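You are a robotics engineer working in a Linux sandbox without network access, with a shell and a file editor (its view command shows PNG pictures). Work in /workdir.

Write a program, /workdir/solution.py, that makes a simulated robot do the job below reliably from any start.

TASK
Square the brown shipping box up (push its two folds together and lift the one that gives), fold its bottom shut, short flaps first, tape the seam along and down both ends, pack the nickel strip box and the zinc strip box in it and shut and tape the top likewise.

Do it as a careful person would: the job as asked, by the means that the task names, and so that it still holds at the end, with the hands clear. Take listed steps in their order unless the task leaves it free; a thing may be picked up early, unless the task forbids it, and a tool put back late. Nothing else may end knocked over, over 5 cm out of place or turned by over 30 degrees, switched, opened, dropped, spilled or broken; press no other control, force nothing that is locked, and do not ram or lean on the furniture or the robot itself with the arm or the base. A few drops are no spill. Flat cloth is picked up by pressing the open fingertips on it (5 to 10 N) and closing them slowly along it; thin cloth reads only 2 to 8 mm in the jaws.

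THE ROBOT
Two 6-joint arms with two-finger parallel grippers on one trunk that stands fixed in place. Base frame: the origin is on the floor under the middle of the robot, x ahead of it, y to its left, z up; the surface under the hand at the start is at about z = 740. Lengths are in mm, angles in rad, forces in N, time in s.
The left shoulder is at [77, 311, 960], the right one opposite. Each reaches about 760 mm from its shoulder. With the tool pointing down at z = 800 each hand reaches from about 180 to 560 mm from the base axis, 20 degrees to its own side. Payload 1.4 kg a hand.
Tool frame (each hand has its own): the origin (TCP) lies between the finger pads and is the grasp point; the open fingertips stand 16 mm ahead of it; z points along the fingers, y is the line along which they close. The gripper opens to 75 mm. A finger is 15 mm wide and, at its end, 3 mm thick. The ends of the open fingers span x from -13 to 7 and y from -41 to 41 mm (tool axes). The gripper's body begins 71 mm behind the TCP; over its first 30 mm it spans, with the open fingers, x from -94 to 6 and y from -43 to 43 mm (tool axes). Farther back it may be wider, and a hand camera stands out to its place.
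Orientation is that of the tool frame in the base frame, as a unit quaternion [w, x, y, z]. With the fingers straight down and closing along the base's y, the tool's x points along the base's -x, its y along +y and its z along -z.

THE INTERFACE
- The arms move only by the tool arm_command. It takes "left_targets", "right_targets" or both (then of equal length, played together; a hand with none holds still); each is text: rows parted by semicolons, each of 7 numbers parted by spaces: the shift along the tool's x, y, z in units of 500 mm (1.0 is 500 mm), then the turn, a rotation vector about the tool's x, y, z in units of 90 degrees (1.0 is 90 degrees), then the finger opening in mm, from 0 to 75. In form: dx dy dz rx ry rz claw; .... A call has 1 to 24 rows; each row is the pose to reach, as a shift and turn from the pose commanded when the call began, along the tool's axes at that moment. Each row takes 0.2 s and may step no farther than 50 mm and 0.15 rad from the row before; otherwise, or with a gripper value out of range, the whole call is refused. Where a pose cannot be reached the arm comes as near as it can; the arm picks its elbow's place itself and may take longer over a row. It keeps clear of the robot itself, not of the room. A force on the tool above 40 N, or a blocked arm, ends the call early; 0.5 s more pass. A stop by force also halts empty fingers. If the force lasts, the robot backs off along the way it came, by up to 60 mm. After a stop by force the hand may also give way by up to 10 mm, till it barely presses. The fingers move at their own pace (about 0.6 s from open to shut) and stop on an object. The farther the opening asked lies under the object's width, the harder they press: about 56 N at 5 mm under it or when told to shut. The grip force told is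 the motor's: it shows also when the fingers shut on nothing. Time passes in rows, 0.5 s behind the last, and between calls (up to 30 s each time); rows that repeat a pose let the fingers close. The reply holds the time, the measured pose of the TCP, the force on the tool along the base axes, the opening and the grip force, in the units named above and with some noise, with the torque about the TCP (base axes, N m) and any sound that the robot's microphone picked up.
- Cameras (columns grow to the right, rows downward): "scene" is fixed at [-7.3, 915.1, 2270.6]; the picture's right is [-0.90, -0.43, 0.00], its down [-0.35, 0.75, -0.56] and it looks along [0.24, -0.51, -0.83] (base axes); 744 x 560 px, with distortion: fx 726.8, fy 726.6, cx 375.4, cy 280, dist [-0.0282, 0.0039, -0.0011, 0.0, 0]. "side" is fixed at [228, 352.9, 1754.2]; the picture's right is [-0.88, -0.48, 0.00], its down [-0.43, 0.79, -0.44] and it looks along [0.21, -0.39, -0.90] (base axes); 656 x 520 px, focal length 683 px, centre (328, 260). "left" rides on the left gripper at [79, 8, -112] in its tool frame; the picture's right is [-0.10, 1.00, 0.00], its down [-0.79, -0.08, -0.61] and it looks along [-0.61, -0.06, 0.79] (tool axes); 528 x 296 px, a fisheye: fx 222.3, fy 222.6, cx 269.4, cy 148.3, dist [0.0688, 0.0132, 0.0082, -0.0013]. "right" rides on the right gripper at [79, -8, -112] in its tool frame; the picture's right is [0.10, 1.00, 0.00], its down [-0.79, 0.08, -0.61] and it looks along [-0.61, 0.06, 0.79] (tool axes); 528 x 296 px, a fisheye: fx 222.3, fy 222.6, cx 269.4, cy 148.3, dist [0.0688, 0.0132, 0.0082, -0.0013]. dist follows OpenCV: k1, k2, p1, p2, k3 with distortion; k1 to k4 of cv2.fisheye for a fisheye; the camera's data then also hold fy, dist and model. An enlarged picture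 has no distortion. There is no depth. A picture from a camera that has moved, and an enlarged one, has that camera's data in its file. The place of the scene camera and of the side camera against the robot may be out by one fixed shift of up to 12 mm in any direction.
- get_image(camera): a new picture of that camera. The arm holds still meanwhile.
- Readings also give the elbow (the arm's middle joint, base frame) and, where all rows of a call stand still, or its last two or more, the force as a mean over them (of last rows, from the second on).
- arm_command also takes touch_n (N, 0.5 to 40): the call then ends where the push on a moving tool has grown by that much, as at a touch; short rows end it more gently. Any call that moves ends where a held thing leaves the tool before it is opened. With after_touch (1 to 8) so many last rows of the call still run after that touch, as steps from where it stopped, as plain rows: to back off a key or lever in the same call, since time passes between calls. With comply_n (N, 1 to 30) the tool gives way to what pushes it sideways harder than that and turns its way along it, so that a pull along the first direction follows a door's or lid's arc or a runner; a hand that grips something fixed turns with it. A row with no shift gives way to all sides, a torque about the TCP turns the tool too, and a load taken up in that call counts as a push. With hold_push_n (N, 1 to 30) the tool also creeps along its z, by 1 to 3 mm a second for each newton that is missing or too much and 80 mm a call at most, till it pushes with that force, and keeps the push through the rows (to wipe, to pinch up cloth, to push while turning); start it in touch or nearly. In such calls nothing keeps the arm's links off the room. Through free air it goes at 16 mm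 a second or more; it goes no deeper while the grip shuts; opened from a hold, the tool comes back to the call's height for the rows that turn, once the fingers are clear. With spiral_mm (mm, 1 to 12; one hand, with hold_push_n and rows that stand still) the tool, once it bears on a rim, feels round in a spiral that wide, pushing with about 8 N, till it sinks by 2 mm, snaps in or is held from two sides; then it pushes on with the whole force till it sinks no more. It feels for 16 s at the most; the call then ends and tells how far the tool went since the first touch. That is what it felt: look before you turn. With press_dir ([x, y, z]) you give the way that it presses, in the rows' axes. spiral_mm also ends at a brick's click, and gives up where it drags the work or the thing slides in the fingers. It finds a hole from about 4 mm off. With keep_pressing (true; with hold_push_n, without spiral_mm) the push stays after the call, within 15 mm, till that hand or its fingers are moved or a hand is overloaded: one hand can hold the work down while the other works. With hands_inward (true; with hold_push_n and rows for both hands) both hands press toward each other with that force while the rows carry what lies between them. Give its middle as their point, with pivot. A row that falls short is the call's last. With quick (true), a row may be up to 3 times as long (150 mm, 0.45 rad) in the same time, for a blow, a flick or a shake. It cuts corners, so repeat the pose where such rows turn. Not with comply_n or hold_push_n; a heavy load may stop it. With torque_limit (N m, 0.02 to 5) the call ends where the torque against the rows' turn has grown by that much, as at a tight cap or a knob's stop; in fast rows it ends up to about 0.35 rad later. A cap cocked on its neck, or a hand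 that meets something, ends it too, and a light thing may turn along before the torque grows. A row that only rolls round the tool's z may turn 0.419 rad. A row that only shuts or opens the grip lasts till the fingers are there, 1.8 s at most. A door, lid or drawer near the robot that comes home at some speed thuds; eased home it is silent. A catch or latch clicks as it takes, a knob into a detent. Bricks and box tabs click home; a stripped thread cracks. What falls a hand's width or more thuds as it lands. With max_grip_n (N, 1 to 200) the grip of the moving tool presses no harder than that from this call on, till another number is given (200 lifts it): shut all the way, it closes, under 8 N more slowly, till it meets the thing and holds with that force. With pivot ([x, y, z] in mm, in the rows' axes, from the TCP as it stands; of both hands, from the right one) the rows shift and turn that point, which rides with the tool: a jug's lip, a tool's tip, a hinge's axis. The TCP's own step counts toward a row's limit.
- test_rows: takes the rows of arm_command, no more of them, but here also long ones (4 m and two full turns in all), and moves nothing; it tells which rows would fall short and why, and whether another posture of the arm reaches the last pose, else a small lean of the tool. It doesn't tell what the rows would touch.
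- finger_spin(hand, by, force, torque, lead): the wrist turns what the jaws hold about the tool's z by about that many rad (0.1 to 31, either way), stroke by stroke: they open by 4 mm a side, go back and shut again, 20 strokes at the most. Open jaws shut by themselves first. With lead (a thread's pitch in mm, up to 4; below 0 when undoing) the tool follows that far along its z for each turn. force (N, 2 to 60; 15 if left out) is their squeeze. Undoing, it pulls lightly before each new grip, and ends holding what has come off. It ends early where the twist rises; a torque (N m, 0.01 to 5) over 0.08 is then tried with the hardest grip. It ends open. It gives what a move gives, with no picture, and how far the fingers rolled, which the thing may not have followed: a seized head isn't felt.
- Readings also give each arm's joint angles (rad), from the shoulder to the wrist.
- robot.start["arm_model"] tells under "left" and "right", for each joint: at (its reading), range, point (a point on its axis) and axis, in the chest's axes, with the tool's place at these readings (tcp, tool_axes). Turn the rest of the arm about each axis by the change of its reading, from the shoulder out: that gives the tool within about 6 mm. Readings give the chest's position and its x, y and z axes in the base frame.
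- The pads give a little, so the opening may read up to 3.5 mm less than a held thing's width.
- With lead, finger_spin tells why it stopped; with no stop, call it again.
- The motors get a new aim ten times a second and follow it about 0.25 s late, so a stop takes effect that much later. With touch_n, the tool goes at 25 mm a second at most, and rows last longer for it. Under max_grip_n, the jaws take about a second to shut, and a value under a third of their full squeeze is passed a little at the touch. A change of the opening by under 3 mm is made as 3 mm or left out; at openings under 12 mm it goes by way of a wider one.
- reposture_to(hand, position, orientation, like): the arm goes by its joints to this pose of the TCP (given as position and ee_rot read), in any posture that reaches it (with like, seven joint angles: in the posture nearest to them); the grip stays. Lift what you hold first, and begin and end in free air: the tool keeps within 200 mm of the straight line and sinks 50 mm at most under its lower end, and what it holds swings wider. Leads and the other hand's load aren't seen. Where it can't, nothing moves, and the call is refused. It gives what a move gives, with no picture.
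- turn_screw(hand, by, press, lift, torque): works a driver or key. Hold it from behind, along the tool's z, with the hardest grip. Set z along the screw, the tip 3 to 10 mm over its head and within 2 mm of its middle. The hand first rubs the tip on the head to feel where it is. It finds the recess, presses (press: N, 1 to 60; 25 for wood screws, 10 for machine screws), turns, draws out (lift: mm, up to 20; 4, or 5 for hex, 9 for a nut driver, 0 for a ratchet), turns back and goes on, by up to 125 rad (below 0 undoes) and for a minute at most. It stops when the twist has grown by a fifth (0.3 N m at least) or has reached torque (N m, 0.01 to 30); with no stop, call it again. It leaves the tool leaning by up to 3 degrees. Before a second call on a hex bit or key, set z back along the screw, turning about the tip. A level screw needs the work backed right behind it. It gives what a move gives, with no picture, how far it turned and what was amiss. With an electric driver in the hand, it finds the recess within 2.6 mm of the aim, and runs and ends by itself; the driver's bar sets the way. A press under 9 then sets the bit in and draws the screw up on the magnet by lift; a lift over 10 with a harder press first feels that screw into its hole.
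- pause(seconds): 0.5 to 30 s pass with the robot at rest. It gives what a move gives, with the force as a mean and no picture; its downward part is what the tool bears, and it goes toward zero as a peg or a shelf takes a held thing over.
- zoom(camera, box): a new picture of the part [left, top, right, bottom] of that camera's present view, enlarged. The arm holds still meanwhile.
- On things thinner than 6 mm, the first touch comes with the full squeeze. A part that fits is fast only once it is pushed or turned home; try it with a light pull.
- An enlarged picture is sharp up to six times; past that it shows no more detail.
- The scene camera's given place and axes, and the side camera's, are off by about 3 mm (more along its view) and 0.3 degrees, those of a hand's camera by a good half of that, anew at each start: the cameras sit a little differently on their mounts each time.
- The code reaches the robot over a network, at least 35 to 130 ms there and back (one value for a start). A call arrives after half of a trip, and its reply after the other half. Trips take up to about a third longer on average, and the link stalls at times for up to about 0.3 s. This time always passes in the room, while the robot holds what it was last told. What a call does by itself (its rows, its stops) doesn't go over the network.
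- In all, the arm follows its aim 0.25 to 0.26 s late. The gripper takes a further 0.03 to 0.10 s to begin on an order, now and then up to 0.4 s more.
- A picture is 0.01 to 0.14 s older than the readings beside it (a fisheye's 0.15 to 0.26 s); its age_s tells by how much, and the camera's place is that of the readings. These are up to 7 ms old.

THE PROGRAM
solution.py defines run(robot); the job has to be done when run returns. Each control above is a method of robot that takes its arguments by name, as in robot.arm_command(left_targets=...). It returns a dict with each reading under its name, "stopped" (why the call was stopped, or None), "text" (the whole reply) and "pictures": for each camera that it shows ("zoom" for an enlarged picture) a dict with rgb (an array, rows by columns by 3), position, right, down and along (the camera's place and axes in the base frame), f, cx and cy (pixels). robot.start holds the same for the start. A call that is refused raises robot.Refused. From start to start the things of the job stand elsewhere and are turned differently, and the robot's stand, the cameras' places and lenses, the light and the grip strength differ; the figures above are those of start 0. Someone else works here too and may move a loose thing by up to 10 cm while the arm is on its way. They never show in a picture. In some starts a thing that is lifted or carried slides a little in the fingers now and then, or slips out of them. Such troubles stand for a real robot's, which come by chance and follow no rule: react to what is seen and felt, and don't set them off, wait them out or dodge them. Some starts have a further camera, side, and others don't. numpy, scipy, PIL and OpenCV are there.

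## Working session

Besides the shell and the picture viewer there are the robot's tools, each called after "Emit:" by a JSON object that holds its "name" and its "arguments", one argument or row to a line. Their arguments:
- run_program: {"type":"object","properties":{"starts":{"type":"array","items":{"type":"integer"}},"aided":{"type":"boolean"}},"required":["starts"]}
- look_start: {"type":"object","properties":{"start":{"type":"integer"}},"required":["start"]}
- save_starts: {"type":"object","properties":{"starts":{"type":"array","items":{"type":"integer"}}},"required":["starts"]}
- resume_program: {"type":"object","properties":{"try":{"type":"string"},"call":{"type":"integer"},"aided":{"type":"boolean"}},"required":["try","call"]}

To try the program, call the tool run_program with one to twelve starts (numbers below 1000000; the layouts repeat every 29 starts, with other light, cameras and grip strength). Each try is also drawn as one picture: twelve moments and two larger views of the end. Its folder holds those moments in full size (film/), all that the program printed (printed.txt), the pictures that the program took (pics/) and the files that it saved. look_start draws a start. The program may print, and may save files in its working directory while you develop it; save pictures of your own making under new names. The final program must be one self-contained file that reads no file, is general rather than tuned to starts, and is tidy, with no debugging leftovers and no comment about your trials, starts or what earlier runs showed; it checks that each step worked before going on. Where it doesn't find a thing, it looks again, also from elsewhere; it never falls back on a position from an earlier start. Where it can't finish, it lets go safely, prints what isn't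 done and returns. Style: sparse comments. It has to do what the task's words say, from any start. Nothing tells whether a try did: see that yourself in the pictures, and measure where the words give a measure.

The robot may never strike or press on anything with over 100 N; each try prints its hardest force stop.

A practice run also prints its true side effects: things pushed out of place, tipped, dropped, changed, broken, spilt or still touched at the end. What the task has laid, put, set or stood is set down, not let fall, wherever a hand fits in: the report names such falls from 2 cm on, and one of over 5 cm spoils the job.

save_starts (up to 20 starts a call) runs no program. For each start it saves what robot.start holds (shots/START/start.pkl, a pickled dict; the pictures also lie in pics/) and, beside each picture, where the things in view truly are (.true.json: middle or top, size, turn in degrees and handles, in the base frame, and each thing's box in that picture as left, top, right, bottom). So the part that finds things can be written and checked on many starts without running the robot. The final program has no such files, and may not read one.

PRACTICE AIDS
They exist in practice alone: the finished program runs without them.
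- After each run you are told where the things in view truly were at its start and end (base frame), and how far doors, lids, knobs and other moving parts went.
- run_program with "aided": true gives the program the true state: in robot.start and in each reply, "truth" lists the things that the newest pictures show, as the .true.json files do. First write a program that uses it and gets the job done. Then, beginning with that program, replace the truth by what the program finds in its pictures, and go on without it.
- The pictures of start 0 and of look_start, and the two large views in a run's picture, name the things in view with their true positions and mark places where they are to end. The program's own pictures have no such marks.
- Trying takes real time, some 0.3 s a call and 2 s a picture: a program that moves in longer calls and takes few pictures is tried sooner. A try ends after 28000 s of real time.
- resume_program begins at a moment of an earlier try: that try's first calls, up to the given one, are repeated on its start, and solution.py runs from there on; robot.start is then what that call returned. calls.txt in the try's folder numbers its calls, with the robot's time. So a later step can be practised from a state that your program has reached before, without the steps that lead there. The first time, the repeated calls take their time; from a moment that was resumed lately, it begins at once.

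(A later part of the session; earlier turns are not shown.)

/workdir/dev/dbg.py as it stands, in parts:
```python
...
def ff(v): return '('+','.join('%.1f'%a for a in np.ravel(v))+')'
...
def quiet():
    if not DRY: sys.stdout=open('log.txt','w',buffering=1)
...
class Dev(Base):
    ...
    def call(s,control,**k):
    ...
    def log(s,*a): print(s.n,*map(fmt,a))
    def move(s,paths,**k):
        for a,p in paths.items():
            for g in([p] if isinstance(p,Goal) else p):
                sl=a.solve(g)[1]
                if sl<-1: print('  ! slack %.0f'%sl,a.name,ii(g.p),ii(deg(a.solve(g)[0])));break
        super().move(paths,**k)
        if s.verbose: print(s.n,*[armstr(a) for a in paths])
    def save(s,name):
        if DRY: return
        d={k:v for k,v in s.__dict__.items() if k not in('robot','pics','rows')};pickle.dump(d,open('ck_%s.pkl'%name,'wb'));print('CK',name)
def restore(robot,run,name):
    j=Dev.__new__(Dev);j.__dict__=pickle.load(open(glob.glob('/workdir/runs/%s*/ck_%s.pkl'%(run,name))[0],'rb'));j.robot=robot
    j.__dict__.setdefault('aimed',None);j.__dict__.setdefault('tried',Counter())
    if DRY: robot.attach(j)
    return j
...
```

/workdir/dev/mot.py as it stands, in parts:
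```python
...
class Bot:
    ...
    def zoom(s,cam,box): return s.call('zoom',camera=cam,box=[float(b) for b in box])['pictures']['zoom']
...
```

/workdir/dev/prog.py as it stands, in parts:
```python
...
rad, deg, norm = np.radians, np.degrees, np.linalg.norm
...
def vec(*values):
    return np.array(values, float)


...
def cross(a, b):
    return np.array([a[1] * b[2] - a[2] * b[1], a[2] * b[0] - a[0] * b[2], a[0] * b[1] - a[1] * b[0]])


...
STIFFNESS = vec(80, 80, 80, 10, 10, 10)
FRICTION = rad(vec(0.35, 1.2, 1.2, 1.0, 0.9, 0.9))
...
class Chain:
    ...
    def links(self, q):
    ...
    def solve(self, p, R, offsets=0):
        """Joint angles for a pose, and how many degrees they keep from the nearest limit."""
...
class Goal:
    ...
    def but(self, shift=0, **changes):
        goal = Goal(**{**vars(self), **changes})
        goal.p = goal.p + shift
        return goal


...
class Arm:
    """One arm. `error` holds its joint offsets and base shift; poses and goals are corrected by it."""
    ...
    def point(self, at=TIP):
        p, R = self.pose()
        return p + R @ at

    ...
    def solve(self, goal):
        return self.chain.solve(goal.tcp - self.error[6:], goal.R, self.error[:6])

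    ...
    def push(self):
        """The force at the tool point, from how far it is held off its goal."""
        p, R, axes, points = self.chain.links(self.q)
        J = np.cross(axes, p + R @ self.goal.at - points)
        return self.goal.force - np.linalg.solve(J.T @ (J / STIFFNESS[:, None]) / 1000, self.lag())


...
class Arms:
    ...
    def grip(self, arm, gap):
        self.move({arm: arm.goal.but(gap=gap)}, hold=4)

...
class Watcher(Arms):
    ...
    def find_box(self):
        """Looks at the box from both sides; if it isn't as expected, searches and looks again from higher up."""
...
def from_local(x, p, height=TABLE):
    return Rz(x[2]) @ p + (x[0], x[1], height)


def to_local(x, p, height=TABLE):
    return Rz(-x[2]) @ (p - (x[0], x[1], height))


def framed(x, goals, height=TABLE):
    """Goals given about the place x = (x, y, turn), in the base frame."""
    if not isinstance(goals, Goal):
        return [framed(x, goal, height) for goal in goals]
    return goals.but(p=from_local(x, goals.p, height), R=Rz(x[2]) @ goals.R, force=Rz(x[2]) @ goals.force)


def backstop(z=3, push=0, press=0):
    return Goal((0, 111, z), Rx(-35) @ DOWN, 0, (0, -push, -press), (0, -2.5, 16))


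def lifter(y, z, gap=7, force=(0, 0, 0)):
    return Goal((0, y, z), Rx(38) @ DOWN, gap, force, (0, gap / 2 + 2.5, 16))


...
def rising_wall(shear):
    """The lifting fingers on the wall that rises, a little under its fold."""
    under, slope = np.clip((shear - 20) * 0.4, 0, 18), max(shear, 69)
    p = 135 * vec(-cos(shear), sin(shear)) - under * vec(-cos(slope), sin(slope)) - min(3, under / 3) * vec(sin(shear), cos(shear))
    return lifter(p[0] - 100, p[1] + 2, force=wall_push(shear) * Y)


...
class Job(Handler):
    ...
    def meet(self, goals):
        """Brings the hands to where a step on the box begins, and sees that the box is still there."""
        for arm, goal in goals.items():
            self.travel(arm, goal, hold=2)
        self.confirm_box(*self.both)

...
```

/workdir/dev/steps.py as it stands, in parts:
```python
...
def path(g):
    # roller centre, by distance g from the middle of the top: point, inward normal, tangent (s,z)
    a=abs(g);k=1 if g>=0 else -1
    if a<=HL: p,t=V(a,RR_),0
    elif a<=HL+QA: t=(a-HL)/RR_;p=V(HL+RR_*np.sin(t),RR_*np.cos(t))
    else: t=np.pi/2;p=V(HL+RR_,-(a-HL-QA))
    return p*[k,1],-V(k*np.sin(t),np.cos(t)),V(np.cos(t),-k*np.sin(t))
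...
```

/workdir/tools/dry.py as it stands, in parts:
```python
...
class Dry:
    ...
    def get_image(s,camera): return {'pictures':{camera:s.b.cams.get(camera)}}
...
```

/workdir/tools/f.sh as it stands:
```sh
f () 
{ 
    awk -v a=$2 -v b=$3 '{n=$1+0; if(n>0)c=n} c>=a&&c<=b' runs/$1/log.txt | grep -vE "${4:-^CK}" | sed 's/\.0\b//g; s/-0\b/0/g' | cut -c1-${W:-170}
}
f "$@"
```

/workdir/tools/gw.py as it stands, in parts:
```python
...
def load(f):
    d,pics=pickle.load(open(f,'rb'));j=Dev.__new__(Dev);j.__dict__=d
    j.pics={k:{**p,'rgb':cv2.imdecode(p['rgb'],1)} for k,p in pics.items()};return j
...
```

Emit:
{"name": "run_program", "arguments": {
  "starts": [80]
}}

```text
start 80: the program ran to its end; ended at 1497 s after 770 calls; force stops 0; side effects: none; picture: runs/100_start80/film.png
truly, at the start (base frame, mm): brown shipping box middle [404.0, -117.0, 742.0], turned -92.0 degrees; nickel strip box middle [383.0, 121.0, 758.0], turned -70.0 degrees; brown shipping box inside top [364.0, -115.0, 813.0], turned -92.0 degrees; zinc strip box middle [523.0, 72.0, 758.0], turned 117.0 degrees; brown shipping box back wall middle [399.0, -257.0, 751.0], turned to 178.0 degrees (shut 90.0, open 0.0); brown shipping box back bottom flap middle [317.0, -254.0, 751.0], turned to 0.0 degrees (shut 90.0, open 0.0); brown shipping box front bottom flap middle [323.0, -114.0, 742.0], turned to 0.0 degrees (shut 90.0, open 0.0); brown shipping box left wall middle [405.0, -87.0, 748.0], turned to 2.0 degrees (shut 90.0, open 0.0); brown shipping box back top flap middle [480.0, -260.0, 751.0], turned to 0.0 degrees (shut 90.0, open 0.0); brown shipping box left bottom flap middle [328.0, -84.0, 748.0], turned to 0.0 degrees (shut 90.0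, open 0.0); brown shipping box front top flap middle [485.0, -120.0, 742.0], turned to 0.0 degrees (shut 90.0, open 0.0); brown shipping box left top flap middle [483.0, -90.0, 748.0], turned to 0.0 degrees (shut 90.0, open 0.0); red tape gun middle [557.0, -452.0, 769.0], turned -7.0 degrees
truly, at the end (base frame, mm): brown shipping box middle [440.0, -63.0, 787.0], turned 4.0 degrees; nickel strip box middle [481.0, -127.0, 765.0], turned -87.0 degrees; brown shipping box inside top [445.0, -135.0, 748.0], turned 4.0 degrees; zinc strip box middle [412.0, -140.0, 765.0], turned 91.0 degrees; brown shipping box left top flap middle [379.0, -139.0, 829.0], turned to 89.8 degrees (shut 90.0, open 0.0); brown shipping box back top flap middle [447.0, -171.0, 833.0], turned to 90.1 degrees (shut 90.0, open 0.0); brown shipping box left wall middle [343.0, -141.0, 787.0], turned to 89.8 degrees (shut 90.0, open 0.0); brown shipping box back wall middle [450.0, -206.0, 787.0], turned to 90.2 degrees (shut 90.0, open 0.0); brown shipping box front top flap middle [442.0, -99.0, 833.0], turned to 90.2 degrees (shut 90.0, open 0.0); brown shipping box left bottom flap middle [379.0, -139.0, 745.0], turned to 89.7 degrees (shut 90.0, open 0.0); brown shipping box right top flap middle [511.0, -131.0, 829.0], turned to 89.8 degrees (shut 90.0, open 0.0); brown shipping box back bottom flap middle [447.0, -171.0, 742.0], turned to 90.0 degrees (shut 90.0, open 0.0); brown shipping box front bottom flap middle [442.0, -99.0, 742.0], turned to 90.0 degrees (shut 90.0, open 0.0); brown shipping box right wall middle [546.0, -128.0, 787.0], turned to 89.8 degrees (shut 90.0, open 0.0); red tape gun middle [582.0, -455.0, 769.0], turned -7.0 degrees
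truly, parts that move: brown shipping box back wall turns from 90 (shut) to 0 (open) degrees: 178 at the start, 45 to 178 on the way, 90.2 at the end; brown shipping box back bottom flap turns from 90 (shut) to 0 (open) degrees: 0 at the start, -2 to 90.4 on the way, 90 at the end; brown shipping box front bottom flap turns from 90 (shut) to 0 (open) degrees: 0 at the start, -0.9 to 90.3 on the way, 90 at the end; brown shipping box left wall turns from 90 (shut) to 0 (open) degrees: 2 at the start, 2 to 135 on the way, 89.8 at the end; brown shipping box back top flap turns from 90 (shut) to 0 (open) degrees: 0 at the start, -2.4 to 90.3 on the way, 90.1 at the end; brown shipping box left bottom flap turns from 90 (shut) to 0 (open) degrees: 0 at the start, -0.1 to 142.4 on the way, 89.7 at the end; brown shipping box front top flap turns from 90 (shut) to 0 (open) degrees: 0 at the start, -1.5 to 90.3 on the way, 90.2 at the end; brown shipping box left top flap turns from 90 (shut) to 0 (open) degrees: 0 at the start, 0 to 129.3 on the way, 89.8 at the end
The box is packed and taped.
```

```bash
cd /workdir && ls runs/100_start80 | head -20 && ls runs/100_start80/film
```

```text
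calls.txt
film
film.png
pics
printed.txt
solution.py
00_0s.png
01_271s.png
02_586s.png
03_759s.png
04_901s.png
05_1051s.png
06_1180s.png
07_1339s.png
08_1362s.png
09_1401s.png
10_1426s.png
11_1497s.png
```

View /workdir/runs/100_start80/film.png

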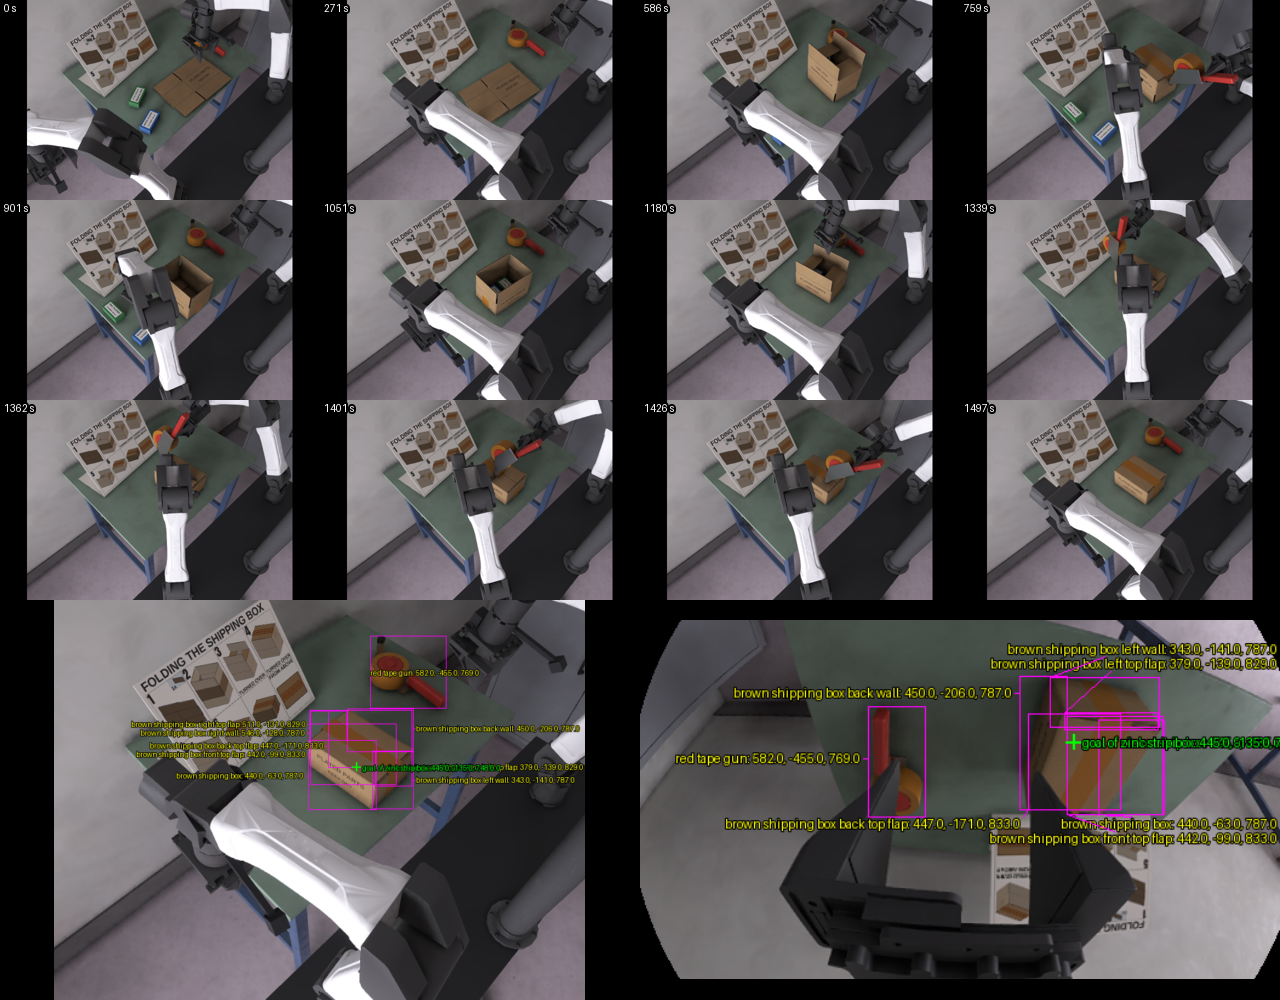

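```bash
cd /workdir && echo 72; tools/f.sh 099_start72 110 170; echo; echo 68; tools/f.sh 099_start68 40 242; ls runs/099_start72/fit_01[3-6]* runs/099_start68/fit_0[12]*
```

```text
72
110   lags (-11.1,0.6,-3.5) (-1.5,1.9,-4.5)
111   lags (-11.9,-2.9,-2.7) (-1.6,5,-1.5)
112   lags (-9.9,0.2,-3.8) (0.6,-6.4,-3.4)
113   lags (-10.6,0.4,-4.6) (0.4,-18.8,-3.6)
114   lags (-10.1,1.2,-4.6) (3.5,-26.8,7.2)
115   lags (-10.5,1.3,-4.6) (1.2,2.4,25.5)
116   lags (-10.5,1.3,-4.6) (1.3,9.9,25.3)
128 box side (404.7,-73.4,-5.2,90.4) 0.92 358
128 box side (406,-68.1,-3.9,2.6) 0.37 131
128 box side (405.9,-73.8,-4.7,14.1) 0.42 148
128 box side (405.4,-73.7,-4.9,48.6) 0.34 147
128 box side (404.5,-72.4,-5.2,73.8) 0.60 253
     T front(404,-73,742) yaw -95 tilt 0 shear 90 B 0/0/0/0 T 0/0/0/0
128 STEP stand_up side
132 confirm (0.9,2.4,0.1) 0.74 [[121 195] [87 136] [137 137]]
146 box bottom (341.8,-105.1,78.4,86.4,1.8,6.5,1.4,0.7) 0.63 286
146 box side (384.6,-111.9,-12.5,101.3) 0.29 116
146 box bottom (341.6,-104.9,78.5,86.4,1.7,6.5,1.3,0.7) 0.62 284
146 box side (384.9,-117.2,-12.7,89.3) 0.31 124
153 box bottom (342.2,-104.4,78.1,86.5,1.6,4.6,1.5,0.8) 0.61 308
153 box side (386,-116.8,-12.4,86.9) 0.38 149
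153 box bottom (342.2,-104.4,78.1,86.5,1.6,4.6,1.5,0.8) 0.61 308
153 box side (386,-116.8,-12.4,86.9) 0.38 149
     T front(273,-86,856) yaw -102 tilt 90 shear 87 B 0/0/0/0 T 0/0/1/0
153 TROUBLE the box was not found as it should be
160 box bottom (342.7,-105.1,78.2,86.4,0.5,5.6,1,0.1) 0.63 297
160 box side (385.5,-111.1,-12.4,98.2) 0.24 123
160 box bottom (342.4,-105.5,78,86.6,0.5,6.3,1.1,0) 0.63 294
160 box side (385,-117.7,-12.8,91.9) 0.31 119
167 box bottom (342.6,-104.6,78.3,86.5,1.6,4.4,1,0.9) 0.58 295
167 box side (386.8,-116.9,-12.4,87.5) 0.38 150
167 box bottom (342.8,-104.6,78.6,86.4,1.6,4.2,0.7,0.7) 0.57 293
167 box side (386.6,-116.8,-12.4,87.9) 0.38 150
     T front(273,-86,856) yaw -102 tilt 90 shear 87 B 0/0/0/0 T 0/0/1/0
167 TROUBLE the box was not found as it should be

68
42 calibration (455,-93.5,-16.4) 0.98 2.42
42 gun (441.8,-438.7,4.7) 0.97 705
42 nickel (378.2,134.3,2) 0.73 276
42 zinc (554.1,119.9,118.8) 0.61 223
{'flat': '(395,17,-3)', 'bottom flaps': '(335,-75,87)', 'top flaps': '(365,80,90)', 'bottom': '(407,-185,-6,30,42)', 'top': '(446,-145,3,19,37)', 'landing': '(385,-93,0)'
49 box side (454.6,-94.1,-16.3,2.2) 0.98 427
     T front(452,-91,742) yaw -106 tilt 0 shear 2 B 0/0/0/0 T 0/0/0/0
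49 site flat (395.4,17.3,-3.1) -10.5 21.4
49 STEP drag side
52 nickel (376.7,134.2,1.9) 0.77 115
52 take nickel [0 0 0 0] 78.7
54 nickel (376,134.7,1.7) 0.93 70
55 at nickel (-2.7,0,0.8)
57 stow nickel (310,200,90) 0 [33.2 156.2 50]
62 down (-3.5,1.8,6.5) (0,0.7,0)
69 zinc (554.6,115.9,118.8) 0.76 115
69 take zinc [180 20 0 0] 44
71 zinc (552.7,116.2,118.5) 0.97 73
72 at zinc (0.2,0.2,3)
74 stow zinc (560,200,90) 20 [38.4 73.5 50]
78 down (-1.5,0.8,8.1) (0.2,0.3,0)
82 drag [[0 15 15] [0 15 0]] [35 35]
87 confirm (-1.2,0.6,0.4) 0.95 [[86 95] [106 107] [98 104]]
90 dragged (5.5,-7.7,2.7) (0.6,-6.6,6.6) (0.8,1.9,-4) (0.3,2.8,-4)
98 box side (407.6,9.2,-5.7,2) 1.00 440
98 box side (407.5,9.7,-5.7,1.4) 1.00 442
     T front(405,12,742) yaw -95 tilt 0 shear 2 B 0/0/0/0 T 0/0/0/0
98 site flat (395.4,17.3,-3.1) 19.5 21.4
98 STEP open_box side
101 zinc (560.7,203.2,91.2) 0.75 104
101 take zinc [0 0 0 -10] 55.3
104 zinc (562.5,204.3,90.9) 0.97 73
105 at zinc (1.9,0.1,2.9)
107 stow zinc (485,250,0) 0 [31.5 84 24]
112 down (0.1,0.1,11.2) (0.1,0,0)
121 confirm (-1,0.5,0.1) 0.99 [[68 71] [77 78] [119 119]]
123 fold 2.54 -222.3 (-5.4,98.7,-2.3)
127   lags (-5.6,-1.9,-4.7) (1.7,3.4,3.7)
128   lags (-5,-3.5,-4.4) (0.2,7.5,1.7)
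129   lags (-5.7,-5.9,-3.6) (0.4,10,2.7)
130   lags (-5.6,-2.8,-4.9) (2.9,-7.9,-3.9)
131   lags (-5.3,-1.8,-5.1) (3.4,-29.3,-14.6)
132   lags (-4.7,0.3,-5.1) (11.1,-58.1,-25.8)
133   lags (-4.6,2.3,-5) (16.6,-79.9,-34.5)
134   lags (-4.7,5.3,-5) (19.9,-101.1,-38.8)
146 box side (426.1,-32.3,-2.9,90.7) 0.46 216
146 box side (431,10.8,-3.9,2.1) 0.42 183
146 box side (430.4,7.7,-3.8,0.1) 0.42 192
146 box side (429.6,-6.5,-3.9,54.1) 0.31 134
146 box side (427.5,-34.3,-3.6,85.7) 0.42 192
146 box side (427.6,-35.5,-3.5,95.1) 0.45 194
146 box side (437.6,98.2,-3.8,2) 1.00 458
146 box side (437.5,98.7,-3.9,1.5) 1.00 457
146 box side (437.5,98.5,-3.8,1.5) 1.00 458
146 box side (432.7,34.9,-3.7,65.6) 0.33 144
     T front(435,102,742) yaw -94 tilt 0 shear 2 B 0/0/0/0 T 0/0/0/0
146 site flat (407.6,9.2,-5.7) -10.7 19.5
146 STEP drag side
149 nickel (317.8,214.9,98.2) 0.27 37
149 nickel (312,258.7,99.1) 0.71 106
149 take nickel [0 0 0 0] 54.2
151 nickel (312.1,263.6,99.7) 0.77 57
152 at nickel (-5,0.8,-3)
154 stow nickel (335,250,0) 0 [31.7 35 24]
159 down (0.2,2.4,2.6) (0.4,0.6,0)
163 drag [[0 15 0] [0 15 0]] [35 35]
168 confirm (0.9,0.7,0.3) 1.00 [[74 74] [82 82] [105 106]]
171 dragged (0.5,10,0.1) (3.2,8.1,6) (0.4,-3,-4) (0.1,-1.5,-4)
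179 box side (414.6,22.8,-4.4,2.1) 1.00 442
179 box side (414.4,23.2,-4.4,1.7) 1.00 444
     T front(411,26,742) yaw -94 tilt 0 shear 2 B 0/0/0/0 T 0/0/0/0
179 site flat (407.6,9.2,-5.7) 20.4 19.5
179 STEP open_box side
182 zinc (488.3,252.9,0.7) 0.73 106
182 take zinc [0 0 0 0] 51.9
184 zinc (487.8,252.9,0) 0.83 62
185 at zinc (0.3,0.2,1.3)
187 stow zinc (510,250,0) 0 [19.2 60 24]
191 down (-1.4,0.4,4.9) (0,0,0)
200 confirm (-3,0.7,0) 0.99 [[66 68] [71 72] [118 118]]
202 fold 2.58 -221.8 (-4,98.8,-2.4)
206   lags (-4.4,0.7,-4.7) (1.7,3.7,4.2)
207   lags (-4.9,-3,-5) (0.3,7.8,0.8)
208   lags (-5.4,-5.3,-4.1) (0.8,10.1,2.6)
209   lags (-4.3,-1.2,-5.2) (3.7,-7.5,-4.8)
210   lags (-4.3,-1.2,-5.2) (4.6,-29.3,-16.3)
211   lags (-4,0.4,-5.2) (11.4,-59.2,-25.9)
212   lags (-3.9,2.5,-5.3) (18.8,-80.5,-34.8)
213   lags (-4.1,5.3,-5.2) (17.4,-90.1,-36.4)
225 box side (415.8,22.8,-4.5,99.9) 0.46 203
225 box side (419.3,22.8,-4.5,2.3) 0.25 110
225 box side (419.1,21.8,-4.5,12.4) 0.25 101
225 box side (419.1,19.1,-4.4,37.7) 0.24 94
225 box side (416.9,20.5,-4.5,75.4) 0.44 221
225 box side (416.2,25.3,-4.4,100.3) 0.46 209
225 box side (429.5,156.2,-4.4,2.3) 0.64 295
225 box side (430.8,170.6,-4.6,2.6) 0.60 271
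225 box side (431.3,172.5,-4.9,13.9) 0.50 231
225 box side (428.3,151.8,-4.3,54.4) 0.36 166
232 box side (419.9,22.4,-4.5,105) 0.42 208
232 box side (430.5,156.5,-5.1,2.4) 0.59 237
232 box side (429.5,161.6,-4.3,-3.3) 0.71 303
232 box side (434.4,176.8,-6.5,12.3) 0.55 229
232 box side (430.1,151.9,-4.4,56.3) 0.34 142
232 box side (420,23.3,-4.4,105.1) 0.42 205
232 box side (430.5,156.5,-5.1,2.4) 0.59 237
232 box side (429.5,161.6,-4.3,-3.3) 0.71 303
232 box side (434.5,177.4,-6.6,12.4) 0.56 234
232 box side (429.4,150.6,-3.8,56.5) 0.32 135
     T front(426,157,763) yaw -94 tilt 12 shear 15 B 0/1/1/0 T 0/1/1/0
232 site flat (414.6,22.8,-4.4) -48.8 20.4
232 STEP drag side
235 nickel (335.9,253.3,0.3) 0.37 50
235 nickel (335.6,253.5,0.3) 0.37 50
238 nickel (339,256.5,0.5) 0.37 55
238 nickel (338.3,257.3,0.2) 0.38 56
241 nickel (339.5,256.5,0.4) 0.39 56
241 nickel (338.9,256.8,0.6) 0.39 56
241 retry the nickel was not found
runs/099_start68/fit_0146.jpg
runs/099_start68/fit_0179.jpg
runs/099_start68/fit_0225.jpg
runs/099_start68/fit_0232.jpg
runs/099_start68/fit_0266.jpg
runs/099_start72/fit_0146.jpg
runs/099_start72/fit_0153.jpg
runs/099_start72/fit_0160.jpg
runs/099_start72/fit_0167.jpg
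```

```bash
cd /workdir && tools/f.sh 099_start72 0 50; for s in 58 59 60 62 64 65 66 67 69 71 72; do echo "== $s"; grep -E " fold | lags" runs/099_start$s/log.txt | sed 's/\.[0-9]//g; s/-0\b/0/g; s/ *lags//' | tr '\n' '|' | cut -c1-520; echo; done; ls runs/099_start68/film
```

```text
42 calibration (404,-153.9,8.5) 0.98 2.32
42 gun (492.4,-480.6,-3.2) 0.97 993
42 nickel (314.8,90.2,74.8) 0.90 353
42 zinc (475.3,105.5,25.7) 0.72 169
{'flat': '(396,-78,-12)', 'bottom flaps': '(344,-105,78)', 'top flaps': '(365,-40,90)', 'bottom': '(398,-182,-6,29,42)', 'top': '(438,-126,4,18,36)', 'landing': '(385,-91
49 box side (403.8,-154,8.6,2.2) 1.00 449
     T front(404,-153,742) yaw -81 tilt 0 shear 2 B 0/0/0/0 T 0/0/0/0
49 site flat (396.2,-77.6,-12.4) -14.6 20.5
49 STEP drag side
== 58
88 fold 18 -222 (-7,97,-2)|92 (-7,-3,-5) (4,0,2)|93 (-8,-3,-5) (0,1,-2)|94 (-7,-8,-4) (0,6,0)|95 (-7,-2,-6) (1,-5,-3)|96 (-7,-2,-6) (1,-18,-4)|97 (-7,-1,-6) (4,-25,5)|98 (-7,-1,-6) (3,0,23)|99 (-7,-1,-6) (3,5,24)|

== 59
140 fold 4 -223 (-8,98,0)|144 (-8,0,-2) (0,0,4)|145 (-9,-1,-2) (2,1,-2)|146 (-8,-3,-1) (4,6,1)|147 (-7,0,-3) (7,-11,-4)|148 (-7,0,-3) (6,-25,-11)|149 (-7,0,-3) (6,-33,4)|150 (-7,0,-2) (4,-3,27)|151 (-7,0,-2) (3,6,28)|

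== 60
123 fold 4 -222 (-8,99,0)|127 (-9,-1,-3) (4,0,4)|128 (-9,-1,-3) (1,1,-1)|129 (-9,-4,-2) (0,5,0)|130 (-9,0,-3) (4,-11,-4)|131 (-9,0,-3) (4,-20,-4)|132 (-9,0,-3) (5,-29,5)|133 (-9,0,-3) (4,-1,27)|134 (-9,0,-3) (3,5,27)|

== 62
107 fold 29 -221 (-11,99,0)|111 (-10,1,-3) (5,0,3)|112 (-11,0,-3) (3,2,-1)|113 (-10,-1,-2) (2,5,1)|114 (-10,1,-3) (5,-5,0)|115 (-10,1,-3) (5,-19,-4)|116 (-10,1,-3) (6,-28,6)|117 (-10,1,-3) (6,-5,25)|118 (-10,1,-3) (5,5,27)|

== 64
105 fold 18 -222 (-5,98,0)|109 (-5,-1,-2) (-4,0,1)|110 (-5,-2,-2) (0,1,-1)|111 (-5,-5,-1) (0,5,1)|112 (-5,0,-3) (0,-6,-3)|113 (-5,0,-3) (0,-20,-6)|114 (-5,0,-3) (0,-26,6)|115 (-5,0,-3) (0,1,25)|116 (-5,0,-3) (0,10,24)|

== 65
106 fold 4 -222 (-7,96,0)|110 (-8,-3,-3) (1,0,4)|111 (-8,-4,-3) (1,1,-1)|112 (-8,-7,-2) (1,4,2)|113 (-7,-3,-4) (5,-10,-1)|114 (-7,-2,-4) (6,-18,-2)|115 (-7,-2,-4) (6,-23,10)|116 (-7,-2,-4) (5,0,25)|117 (-7,-2,-3) (4,6,25)|

== 66
116 fold 16 -220 (-7,97,1)|120 (-8,0,-1) (-12,0,2)|121 (-7,0,-1) (-13,2,-4)|122 (-6,-3,0) (-14,5,-2)|123 (-5,0,-1) (-10,-7,-4)|124 (-5,0,-2) (-9,-21,-8)|125 (-5,0,-2) (-9,-34,0)|126 (-5,0,-2) (-9,-6,22)|127 (-5,0,-2) (-8,7,24)|

== 67
137 fold 27 -222 (-8,97,0)|141 (-10,-4,-3) (2,0,2)|142 (-10,-4,-3) (0,1,0)|143 (-11,-6,-2) (0,5,2)|144 (-10,-3,-3) (4,-4,1)|145 (-9,-3,-3) (4,-17,-3)|146 (-9,-3,-3) (5,-25,6)|147 (-9,-2,-3) (5,-1,24)|148 (-9,-2,-3) (4,9,25)|

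== 69
122 fold 3 -221 (-13,99,0)|126 (-14,0,-2) (3,0,4)|127 (-14,-1,-2) (0,1,-2)|128 (-15,-4,-1) (0,5,1)|129 (-14,0,-3) (0,-6,-2)|130 (-14,0,-3) (2,-18,-4)|131 (-13,0,-2) (4,-27,5)|132 (-13,0,-2) (2,2,25)|133 (-13,0,-2) (1,10,25)|

== 71
104 fold 3 -222 (-8,99,0)|108 (-9,0,-3) (6,1,4)|109 (-9,-1,-2) (0,3,-1)|110 (-9,-3,-2) (1,6,1)|111 (-8,0,-3) (4,-8,-3)|112 (-8,0,-3) (5,-19,-6)|113 (-8,0,-3) (6,-29,5)|114 (-8,0,-3) (5,-3,25)|115 (-8,0,-3) (4,8,27)|

== 72
105 fold 4 -219 (-10,97,-1)|109 (-11,0,-4) (5,0,5)|110 (-11,0,-3) (-1,1,-4)|111 (-11,-2,-2) (-1,5,-1)|112 (-9,0,-3) (0,-6,-3)|113 (-10,0,-4) (0,-18,-3)|114 (-10,1,-4) (3,-26,7)|115 (-10,1,-4) (1,2,25)|116 (-10,1,-4) (1,9,25)|

00_0s.png
01_448s.png
02_566s.png
03_615s.png
04_662s.png
05_690s.png
06_725s.png
07_745s.png
08_770s.png
09_780s.png
10_790s.png
11_807s.png
```

View /workdir/runs/099_start72/fit_0146.jpg

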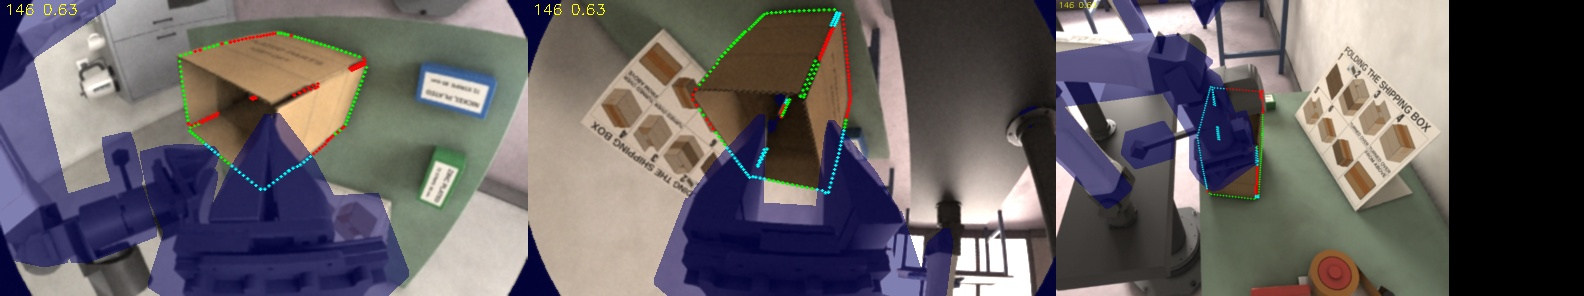

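```bash
cd /workdir && sed -n '124,140p;206,218p' runs/099_start68/calls.txt | cut -c1-200; awk '$1>=124 && $1<=141' runs/099_start68/dev.txt; echo; awk '$1>=126 && $1<=137' runs/099_start60/dev.txt; grep -h "flat" runs/099_start*/log.txt | grep "^{" | cut -c1-30
```

```text
124 255.6 s arm_command
125 257.1 s arm_command
126 258.7 s arm_command
127 260.2 s arm_command
128 262.4 s arm_command
129 264.3 s arm_command
130 266.5 s arm_command
131 268.1 s arm_command
132 269.7 s arm_command
133 271.1 s arm_command
134 272.4 s arm_command
135 275.4 s arm_command
136 276.7 s arm_command
137 280.1 s arm_command
138 285.6 s pause
139 288.4 s arm_command
140 291.2 s arm_command
206 410.5 s arm_command
207 412.6 s arm_command
208 414.6 s arm_command
209 416.8 s arm_command
210 418.3 s arm_command
211 420.0 s arm_command
212 421.3 s arm_command
213 422.7 s arm_command
214 425.6 s arm_command
215 427.0 s arm_command
216 430.4 s arm_command
217 435.9 s pause
218 438.7 s arm_command
129 left 59 12.4 (-23,-53,11) (4.5,1.7,0.8,-3.2,-11.9,3.4) (11,50,94,32,53,7) step 40 7 
129 right 59 11.8 (0,46,36) (3.7,-1.5,-0.7,0.8,-11.7,3.4) (-4,39,110,31,52,4) step 30 7 
131 right 40 6.4 (6,32,24) (2.6,-1.5,-1.2,-0.1,-6.1,3.2) (1,31,109,37,61,10) step 21 5 
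132 right 68 13.0 (8,60,32) (4.3,-1.3,-1.3,-3.3,-11.9,5.1) (4,29,108,37,68,14) step 39 5 
133 right 91 17.9 (4,82,40) (5.5,-1.2,-1.8,-4.3,-16.3,6.6) (7,28,107,38,73,18) step 30 4 
134 right 106 22.0 (-1,102,29) (6.6,1.6,-1.9,-6.8,-20.3,8.1) (10,28,105,39,78,21) step 29 4 

128 right 39 6.8 (2,29,26) (2.2,-1.5,-1.0,2.1,-6.8,2.2) (-6,43,105,35,53,-3) step 52 8 
129 left 55 12.4 (-16,-51,13) (4.3,1.9,-0.2,-4.7,-11.5,3.2) (12,47,102,22,53,15) step 40 7 
129 right 66 13.4 (-4,54,37) (4.2,-1.1,-0.5,1.9,-13.1,3.8) (-6,43,104,36,52,-3) step 32 7 
130 right 37 5.4 (2,29,23) (2.5,-1.6,-0.8,1.1,-5.3,3.0) (-5,38,104,39,54,-1) step 28 8 
{'flat': '(408,-89,-11)', 'bot
{'flat': '(388,92,4)', 'bottom
{'flat': '(397,8,-5)', 'bottom
{'flat': '(392,43,1)', 'bottom
{'flat': '(398,11,-8)', 'botto
{'flat': '(411,-59,-13)', 'bot
{'flat': '(394,57,3)', 'bottom
{'flat': '(397,-30,-12)', 'bot
{'flat': '(395,17,-3)', 'botto
{'flat': '(397,-102,-12)', 'bo
{'flat': '(395,16,-3)', 'botto
{'flat': '(396,-78,-12)', 'bot
```

```bash
cd /workdir && cat > /tmp/f1.py <<'E'
import sys;sys.path.insert(0,'/workdir/dev')
import os;os.environ['DRY']='1'
from dbg import *
st=pickle.load(open('/workdir/shots/10/start.pkl','rb'))
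a=Arm('right',st)
for q,d in [((-4,39,110,31,52,4),(3.7,-1.5,-0.7,0.8,-11.7,3.4)),((1,31,109,37,61,10),(2.6,-1.5,-1.2,-0.1,-6.1,3.2)),((4,29,108,37,68,14),(4.3,-1.3,-1.3,-3.3,-11.9,5.1)),((7,28,107,38,73,18),(5.5,-1.2,-1.8,-4.3,-16.3,6.6)),((10,28,105,39,78,21),(6.6,1.6,-1.9,-6.8,-20.3,8.1))]:
    q=rad(vec(*q));d=rad(vec(*d));p,R,ax,pt=a.chain.links(q);J=np.cross(ax,p+R@vec(0,6,16)-pt)/1000
    tau=STIFFNESS*(d-np.sign(d)*np.minimum(abs(d),FRICTION));F=np.linalg.lstsq(J,tau,rcond=None)[0]
    print(F,tau,J@F,R[:,2],p)
x=vec(407,9,-5)
for s,lag in [(29,(-8,-4)),(46,(-19,-4)),(63,(-27,6)),(76,(0,25)),(90,(8,25)),(46,(-29,-15)),(63,(-58,-26))]:
    g=framed(x,rising_wall(s));a.q=a.solve(g)[0];a.goal=g;a.lag=lambda:vec(0,*lag);print(s,lag,a.push(),to_local(x,g.p)[1:]+lag)
E
python3 /tmp/f1.py; grep -n "" runs/099_start68/log.txt | grep -i "FAILED"; python3 - <<'E'
import json
for s in (1,2,10):
    import glob
    T={}
    for f in glob.glob('/workdir/shots/%d/pics/*.true.json'%s): T.update({t['name']:t for t in json.load(open(f))['things']})
    print(s,T['brown shipping box'])
E
```

```text
[ 0.83 14.21  1.05] [ 4.68 -0.42  0.    0.   -1.88  0.44] [ 4.58 -0.28 -0.08  0.08 -2.09  0.51] [ 0.04  0.61 -0.79] [ 386.56 -217.56  783.05]
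[-0.33  8.78  0.77] [ 3.14 -0.42  0.    0.   -0.91  0.4 ] [ 2.91 -0.21 -0.07  0.06 -1.42  0.34] [ 0.04  0.49 -0.87] [ 386.03 -206.81  819.61]
[ 0.   15.67 -0.75] [ 5.52 -0.14 -0.14 -0.4  -1.92  0.73] [ 5.27  0.08 -0.27 -0.27 -2.48  0.6 ] [ 0.07  0.38 -0.92] [ 394.25 -204.12  825.36]
[ 0.28 20.53 -1.43] [ 7.19  0.   -0.84 -0.58 -2.69  0.99] [ 6.91  0.07 -0.75 -0.7  -3.31  0.81] [ 0.08  0.3  -0.95] [ 396.07 -196.51  829.99]
[ 0.2  24.67 -3.61] [ 8.73  0.56 -0.98 -1.01 -3.39  1.26] [ 8.47  0.6  -0.9  -1.14 -3.97  0.97] [ 0.1   0.23 -0.97] [ 401.93 -188.81  833.23]
29 (-8, -4) [ 0.63  6.59 -0.08] [-225.37   59.04]
46 (-19, -4) [ 0.97  7.82 -2.9 ] [-211.21   83.32]
63 (-27, 6) [ 1.96 13.42 -9.36] [-184.8   110.87]
76 (0, 25) [  1.66   6.1  -10.56] [-131.22  139.8 ]
90 (8, 25) [ 1.25  2.49 -8.16] [-95. 144.]
46 (-29, -15) [ 0.87  9.42 -0.3 ] [-221.21   72.32]
63 (-58, -26) [ 1.63 19.16 -2.91] [-215.8    78.87]
333:FAILED a step keeps failing T front(426,157,763) yaw -94.0 tilt 12 shear 15 B 0/1/1/-0 T 0/1/1/-0
1 {'name': 'brown shipping box', 'centre': [293.0, -8.0, 742.0], 'size': [200.0, 91.0, 4.0], 'yaw': -67.0, 'tilt': 0, 'foot_top_z': [740.0, 743.0], 'box': [134, -23, 194, 46]}
2 {'name': 'brown shipping box', 'centre': [377.0, -64.0, 742.0], 'size': [200.0, 91.0, 4.0], 'yaw': -62.0, 'tilt': 0, 'foot_top_z': [740.0, 743.0], 'box': [121, 48, 174, 100]}
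10 {'name': 'brown shipping box', 'centre': [452.0, -91.0, 742.0], 'size': [200.0, 91.0, 4.0], 'yaw': -106.0, 'tilt': 0, 'foot_top_z': [740.0, 743.0], 'box': [55, 139, 71, 169]}
```

```bash
cd /workdir && cat > solution.py <<'E'
import cv2,numpy as np
def run(robot):
    for t in robot.start.get('truth',[]): print(t['name'],t['centre'],t.get('now'),t.get('tilt'))
    print({k:v for k,v in robot.start.items() if 'force' in k or 'position' in k or 'gap' in k})
    for c in ('scene','left','right'):
        r=robot.get_image(camera=c);cv2.imwrite('v_%s.png'%c,r['pictures'][c]['rgb'][...,::-1])
        if c=='scene':
            p=r['pictures'][c];P=np.array([400,-100,800.])-p['position'];z=P@p['along'];u=int(p['cx']+p['f']*(P@p['right'])/z);v=int(p['cy']+p['f']*(P@p['down'])/z)
            for t in r.get('truth',[]): print(t['name'],t['centre'],t.get('now'),t.get('tilt'))
    r=robot.zoom(camera='scene',box=[u-130,v-100,u+130,v+100]);cv2.imwrite('v_zoom.png',r['pictures']['zoom']['rgb'][...,::-1])
E
```

```text
(no output)
```

Emit:
{"name": "resume_program", "arguments": {
  "try": "099_start68",
  "call": 133,
  "aided": true
}}

```text
start 68: the program crashed; ended at 271 s after 0 calls; force stops 0; side effects: ct carton back is still touched; ct carton is still touched; picture: runs/101_start68/film.png
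truly, at the start (base frame, mm): brown shipping box middle [452.0, -91.0, 742.0], turned -106.0 degrees; nickel strip box middle [375.0, 137.0, 758.0], turned -178.0 degrees; brown shipping box inside top [414.0, -80.0, 813.0], turned -106.0 degrees; zinc strip box middle [552.0, 120.0, 758.0], turned 119.0 degrees; red tape gun middle [439.0, -438.0, 769.0], turned 5.0 degrees; brown shipping box left bottom flap middle [386.0, -41.0, 748.0], turned to 0.0 degrees (shut 90.0, open 0.0); brown shipping box front bottom flap middle [374.0, -68.0, 742.0], turned to 0.0 degrees (shut 90.0, open 0.0); brown shipping box left wall middle [460.0, -62.0, 748.0], turned to 2.0 degrees (shut 90.0, open 0.0); brown shipping box right wall middle [405.0, -255.0, 744.0], turned to 2.0 degrees (shut 90.0, open 0.0); brown shipping box right top flap middle [479.0, -276.0, 744.0], turned to -0.0 degrees (shut 90.0, open 0.0); brown shipping box right bottom flap middle [330.0, -233.0, 744.0], turned to -0.0 degrees (shut 90.0, open 0.0); brown shipping box back wall middle [413.0, -225.0, 751.0], turned to 178.0 degrees (shut 90.0, open 0.0); brown shipping box left top flap middle [534.0, -84.0, 748.0], turned to 0.0 degrees (shut 90.0, open 0.0); brown shipping box back top flap middle [491.0, -248.0, 751.0], turned to 0.0 degrees (shut 90.0, open 0.0); brown shipping box back bottom flap middle [335.0, -203.0, 751.0], turned to 0.0 degrees (shut 90.0, open 0.0); brown shipping box front top flap middle [530.0, -114.0, 742.0], turned to 0.0 degrees (shut 90.0, open 0.0)
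truly, at the end (base frame, mm): brown shipping box middle [415.0, 31.0, 766.0], turned -92.0 degrees; nickel strip box middle [308.0, 203.0, 758.0], turned 90.0 degrees; brown shipping box inside top [377.0, 45.0, 837.0], turned -92.0 degrees; zinc strip box middle [487.0, 253.0, 758.0], turned 0.0 degrees; brown shipping box left wall middle [416.0, 61.0, 767.0], turned to 2.0 degrees (shut 90.0, open 0.0); brown shipping box right wall middle [408.0, -136.0, 798.0], turned to 2.0 degrees (shut 90.0, open 0.0); brown shipping box right bottom flap middle [331.0, -133.0, 799.0], turned to 0.0 degrees (shut 90.0, open 0.0); brown shipping box back wall middle [409.0, -106.0, 799.0], turned to 178.0 degrees (shut 90.0, open 0.0); brown shipping box left bottom flap middle [339.0, 65.0, 768.0], turned to 0.0 degrees (shut 90.0, open 0.0); brown shipping box left top flap middle [493.0, 58.0, 765.0], turned to 0.0 degrees (shut 90.0, open 0.0); brown shipping box right top flap middle [485.0, -140.0, 796.0], turned to 0.1 degrees (shut 90.0, open 0.0); brown shipping box back bottom flap middle [328.0, -102.0, 800.0], turned to 0.0 degrees (shut 90.0, open 0.0); brown shipping box front bottom flap middle [333.0, 34.0, 767.0], turned to 0.1 degrees (shut 90.0, open 0.0); brown shipping box front top flap middle [496.0, 27.0, 764.0], turned to 0.1 degrees (shut 90.0, open 0.0); brown shipping box back top flap middle [491.0, -109.0, 797.0], turned to 0.0 degrees (shut 90.0, open 0.0); red tape gun middle [439.0, -438.0, 769.0], turned 5.0 degrees
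truly, parts that move: brown shipping box left bottom flap turns from 90 (shut) to 0 (open) degrees: 0 at the start, 0 to 0 on the way, 0 at the end; brown shipping box front bottom flap turns from 90 (shut) to 0 (open) degrees: 0 at the start, 0 to 0.1 on the way, 0.1 at the end; brown shipping box left wall turns from 90 (shut) to 0 (open) degrees: 2 at the start, 2 to 2 on the way, 2 at the end; brown shipping box right wall turns from 90 (shut) to 0 (open) degrees: 2 at the start, 2 to 2 on the way, 2 at the end; brown shipping box right top flap turns from 90 (shut) to 0 (open) degrees: -0 at the start, -0 to 0.1 on the way, 0.1 at the end; brown shipping box right bottom flap turns from 90 (shut) to 0 (open) degrees: -0 at the start, -0 to -0 on the way, 0 at the end; brown shipping box back wall turns from 90 (shut) to 0 (open) degrees: 178 at the start, 178 to 178 on the way, 178 at the end; brown shipping box left top flap turns from 90 (shut) to 0 (open) degrees: 0 at the start, 0 to 0 on the way, 0 at the end
brown shipping box [415.0, 31.0, 766.0] None 10
nickel strip box [308.0, 203.0, 758.0] None 0
Traceback (most recent call last):
  File "solution.py", line 3, in run
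    for t in robot.start.get('truth',[]): print(t['name'],t['centre'],t.get('now'),t.get('tilt'))
                                                          ~^^^^^^^^^^
KeyError: 'centre'
```

```bash
cd /workdir && grep CK runs/099_start68/log.txt | head -5 | tr '\n' ' '; cat > dev/pop.py <<'E'
from dbg import *
def tr(j):
    j.call('get_image',camera='scene');T=j.truth
    return 'shear %s tilt %s'%(T['box left wall'].get('now') if 'box left wall' in T else None,T['box'].get('tilt'))
def prep(robot,run,ck):
    quiet();j=restore(robot,run,ck);j.n0=j.n;x=j.find_box();left,right=j.both
    def go(a=None,b=None,**o): j.move({arm:framed(x,g) for arm,g in((left,a),(right,b)) if g},**o)
    start=lifter(-251,3,0)
    j.meet({left:framed(x,backstop(50)),right:framed(x,start.but(47*Z))})
    go(backstop(3,0,2),start.but(force=-2*Z),step=15,hold=2)
    floor=to_local(x,right.point(start.at))[2]
    go(b=[lifter(-249,floor+5,0),lifter(-216,floor+4,0)],step=5)
    fold=to_local(x,right.point(start.at))[1]
    x=np.r_[from_local(x,(fold+235)*Y)[:2],x[2]]
    j.log('fold',floor,fold,to_local(x,left.point(left.goal.at)))
    j.stop=to_local(x,left.goal.p)[1]-111;j.x=x
    go(b=lifter(-241,16,0));j.grip(right,7)
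    go(b=lifter(-237,5,force=(0,0,-2)),step=5,hold=2)
    j.save('pop');print(j.n)
    return j
def stage(j,push,z,fz=0,lz=3,press=5,hold=2,gap=7,y=-235):
    x=j.x;j.move({j.left:framed(x,backstop(lz,push,press).but(j.stop*Y)),j.right:framed(x,lifter(y,z,gap,force=(0,push,fz)))},step=5,hold=hold)
    print(j.n,push,z,'L',ff(to_local(x,j.left.point(j.left.goal.at))),'R',ff(to_local(x,j.right.point(j.right.goal.at))),tr(j))
def shot(j,name):
    for c in('left','right'):
        cv2.imwrite('%s_%s.png'%(name,c),j.call('get_image',camera=c)['pictures'][c]['rgb'][...,::-1])
    cv2.imwrite('%s_z.png'%name,j.call('zoom',camera='right',box=[200,90,340,210])['pictures']['zoom']['rgb'][...,::-1])
    cv2.imwrite('%s_y.png'%name,j.call('zoom',camera='left',box=[200,90,340,210])['pictures']['zoom']['rgb'][...,::-1])
E
cat > solution.py <<'E'
import sys;sys.path.insert(0,"/workdir/dev")
from pop import *
def run(robot):
    j=prep(robot,'099_start68','91')
    stage(j,8,5,-2);shot(j,'a');stage(j,8,33);stage(j,18,33,-1.8);shot(j,'b')
    for f in (21,24,27,30): stage(j,f,33,-f/10)
E
```

```text
CK 42 CK 91 CK 139 CK 172 CK 218 
```

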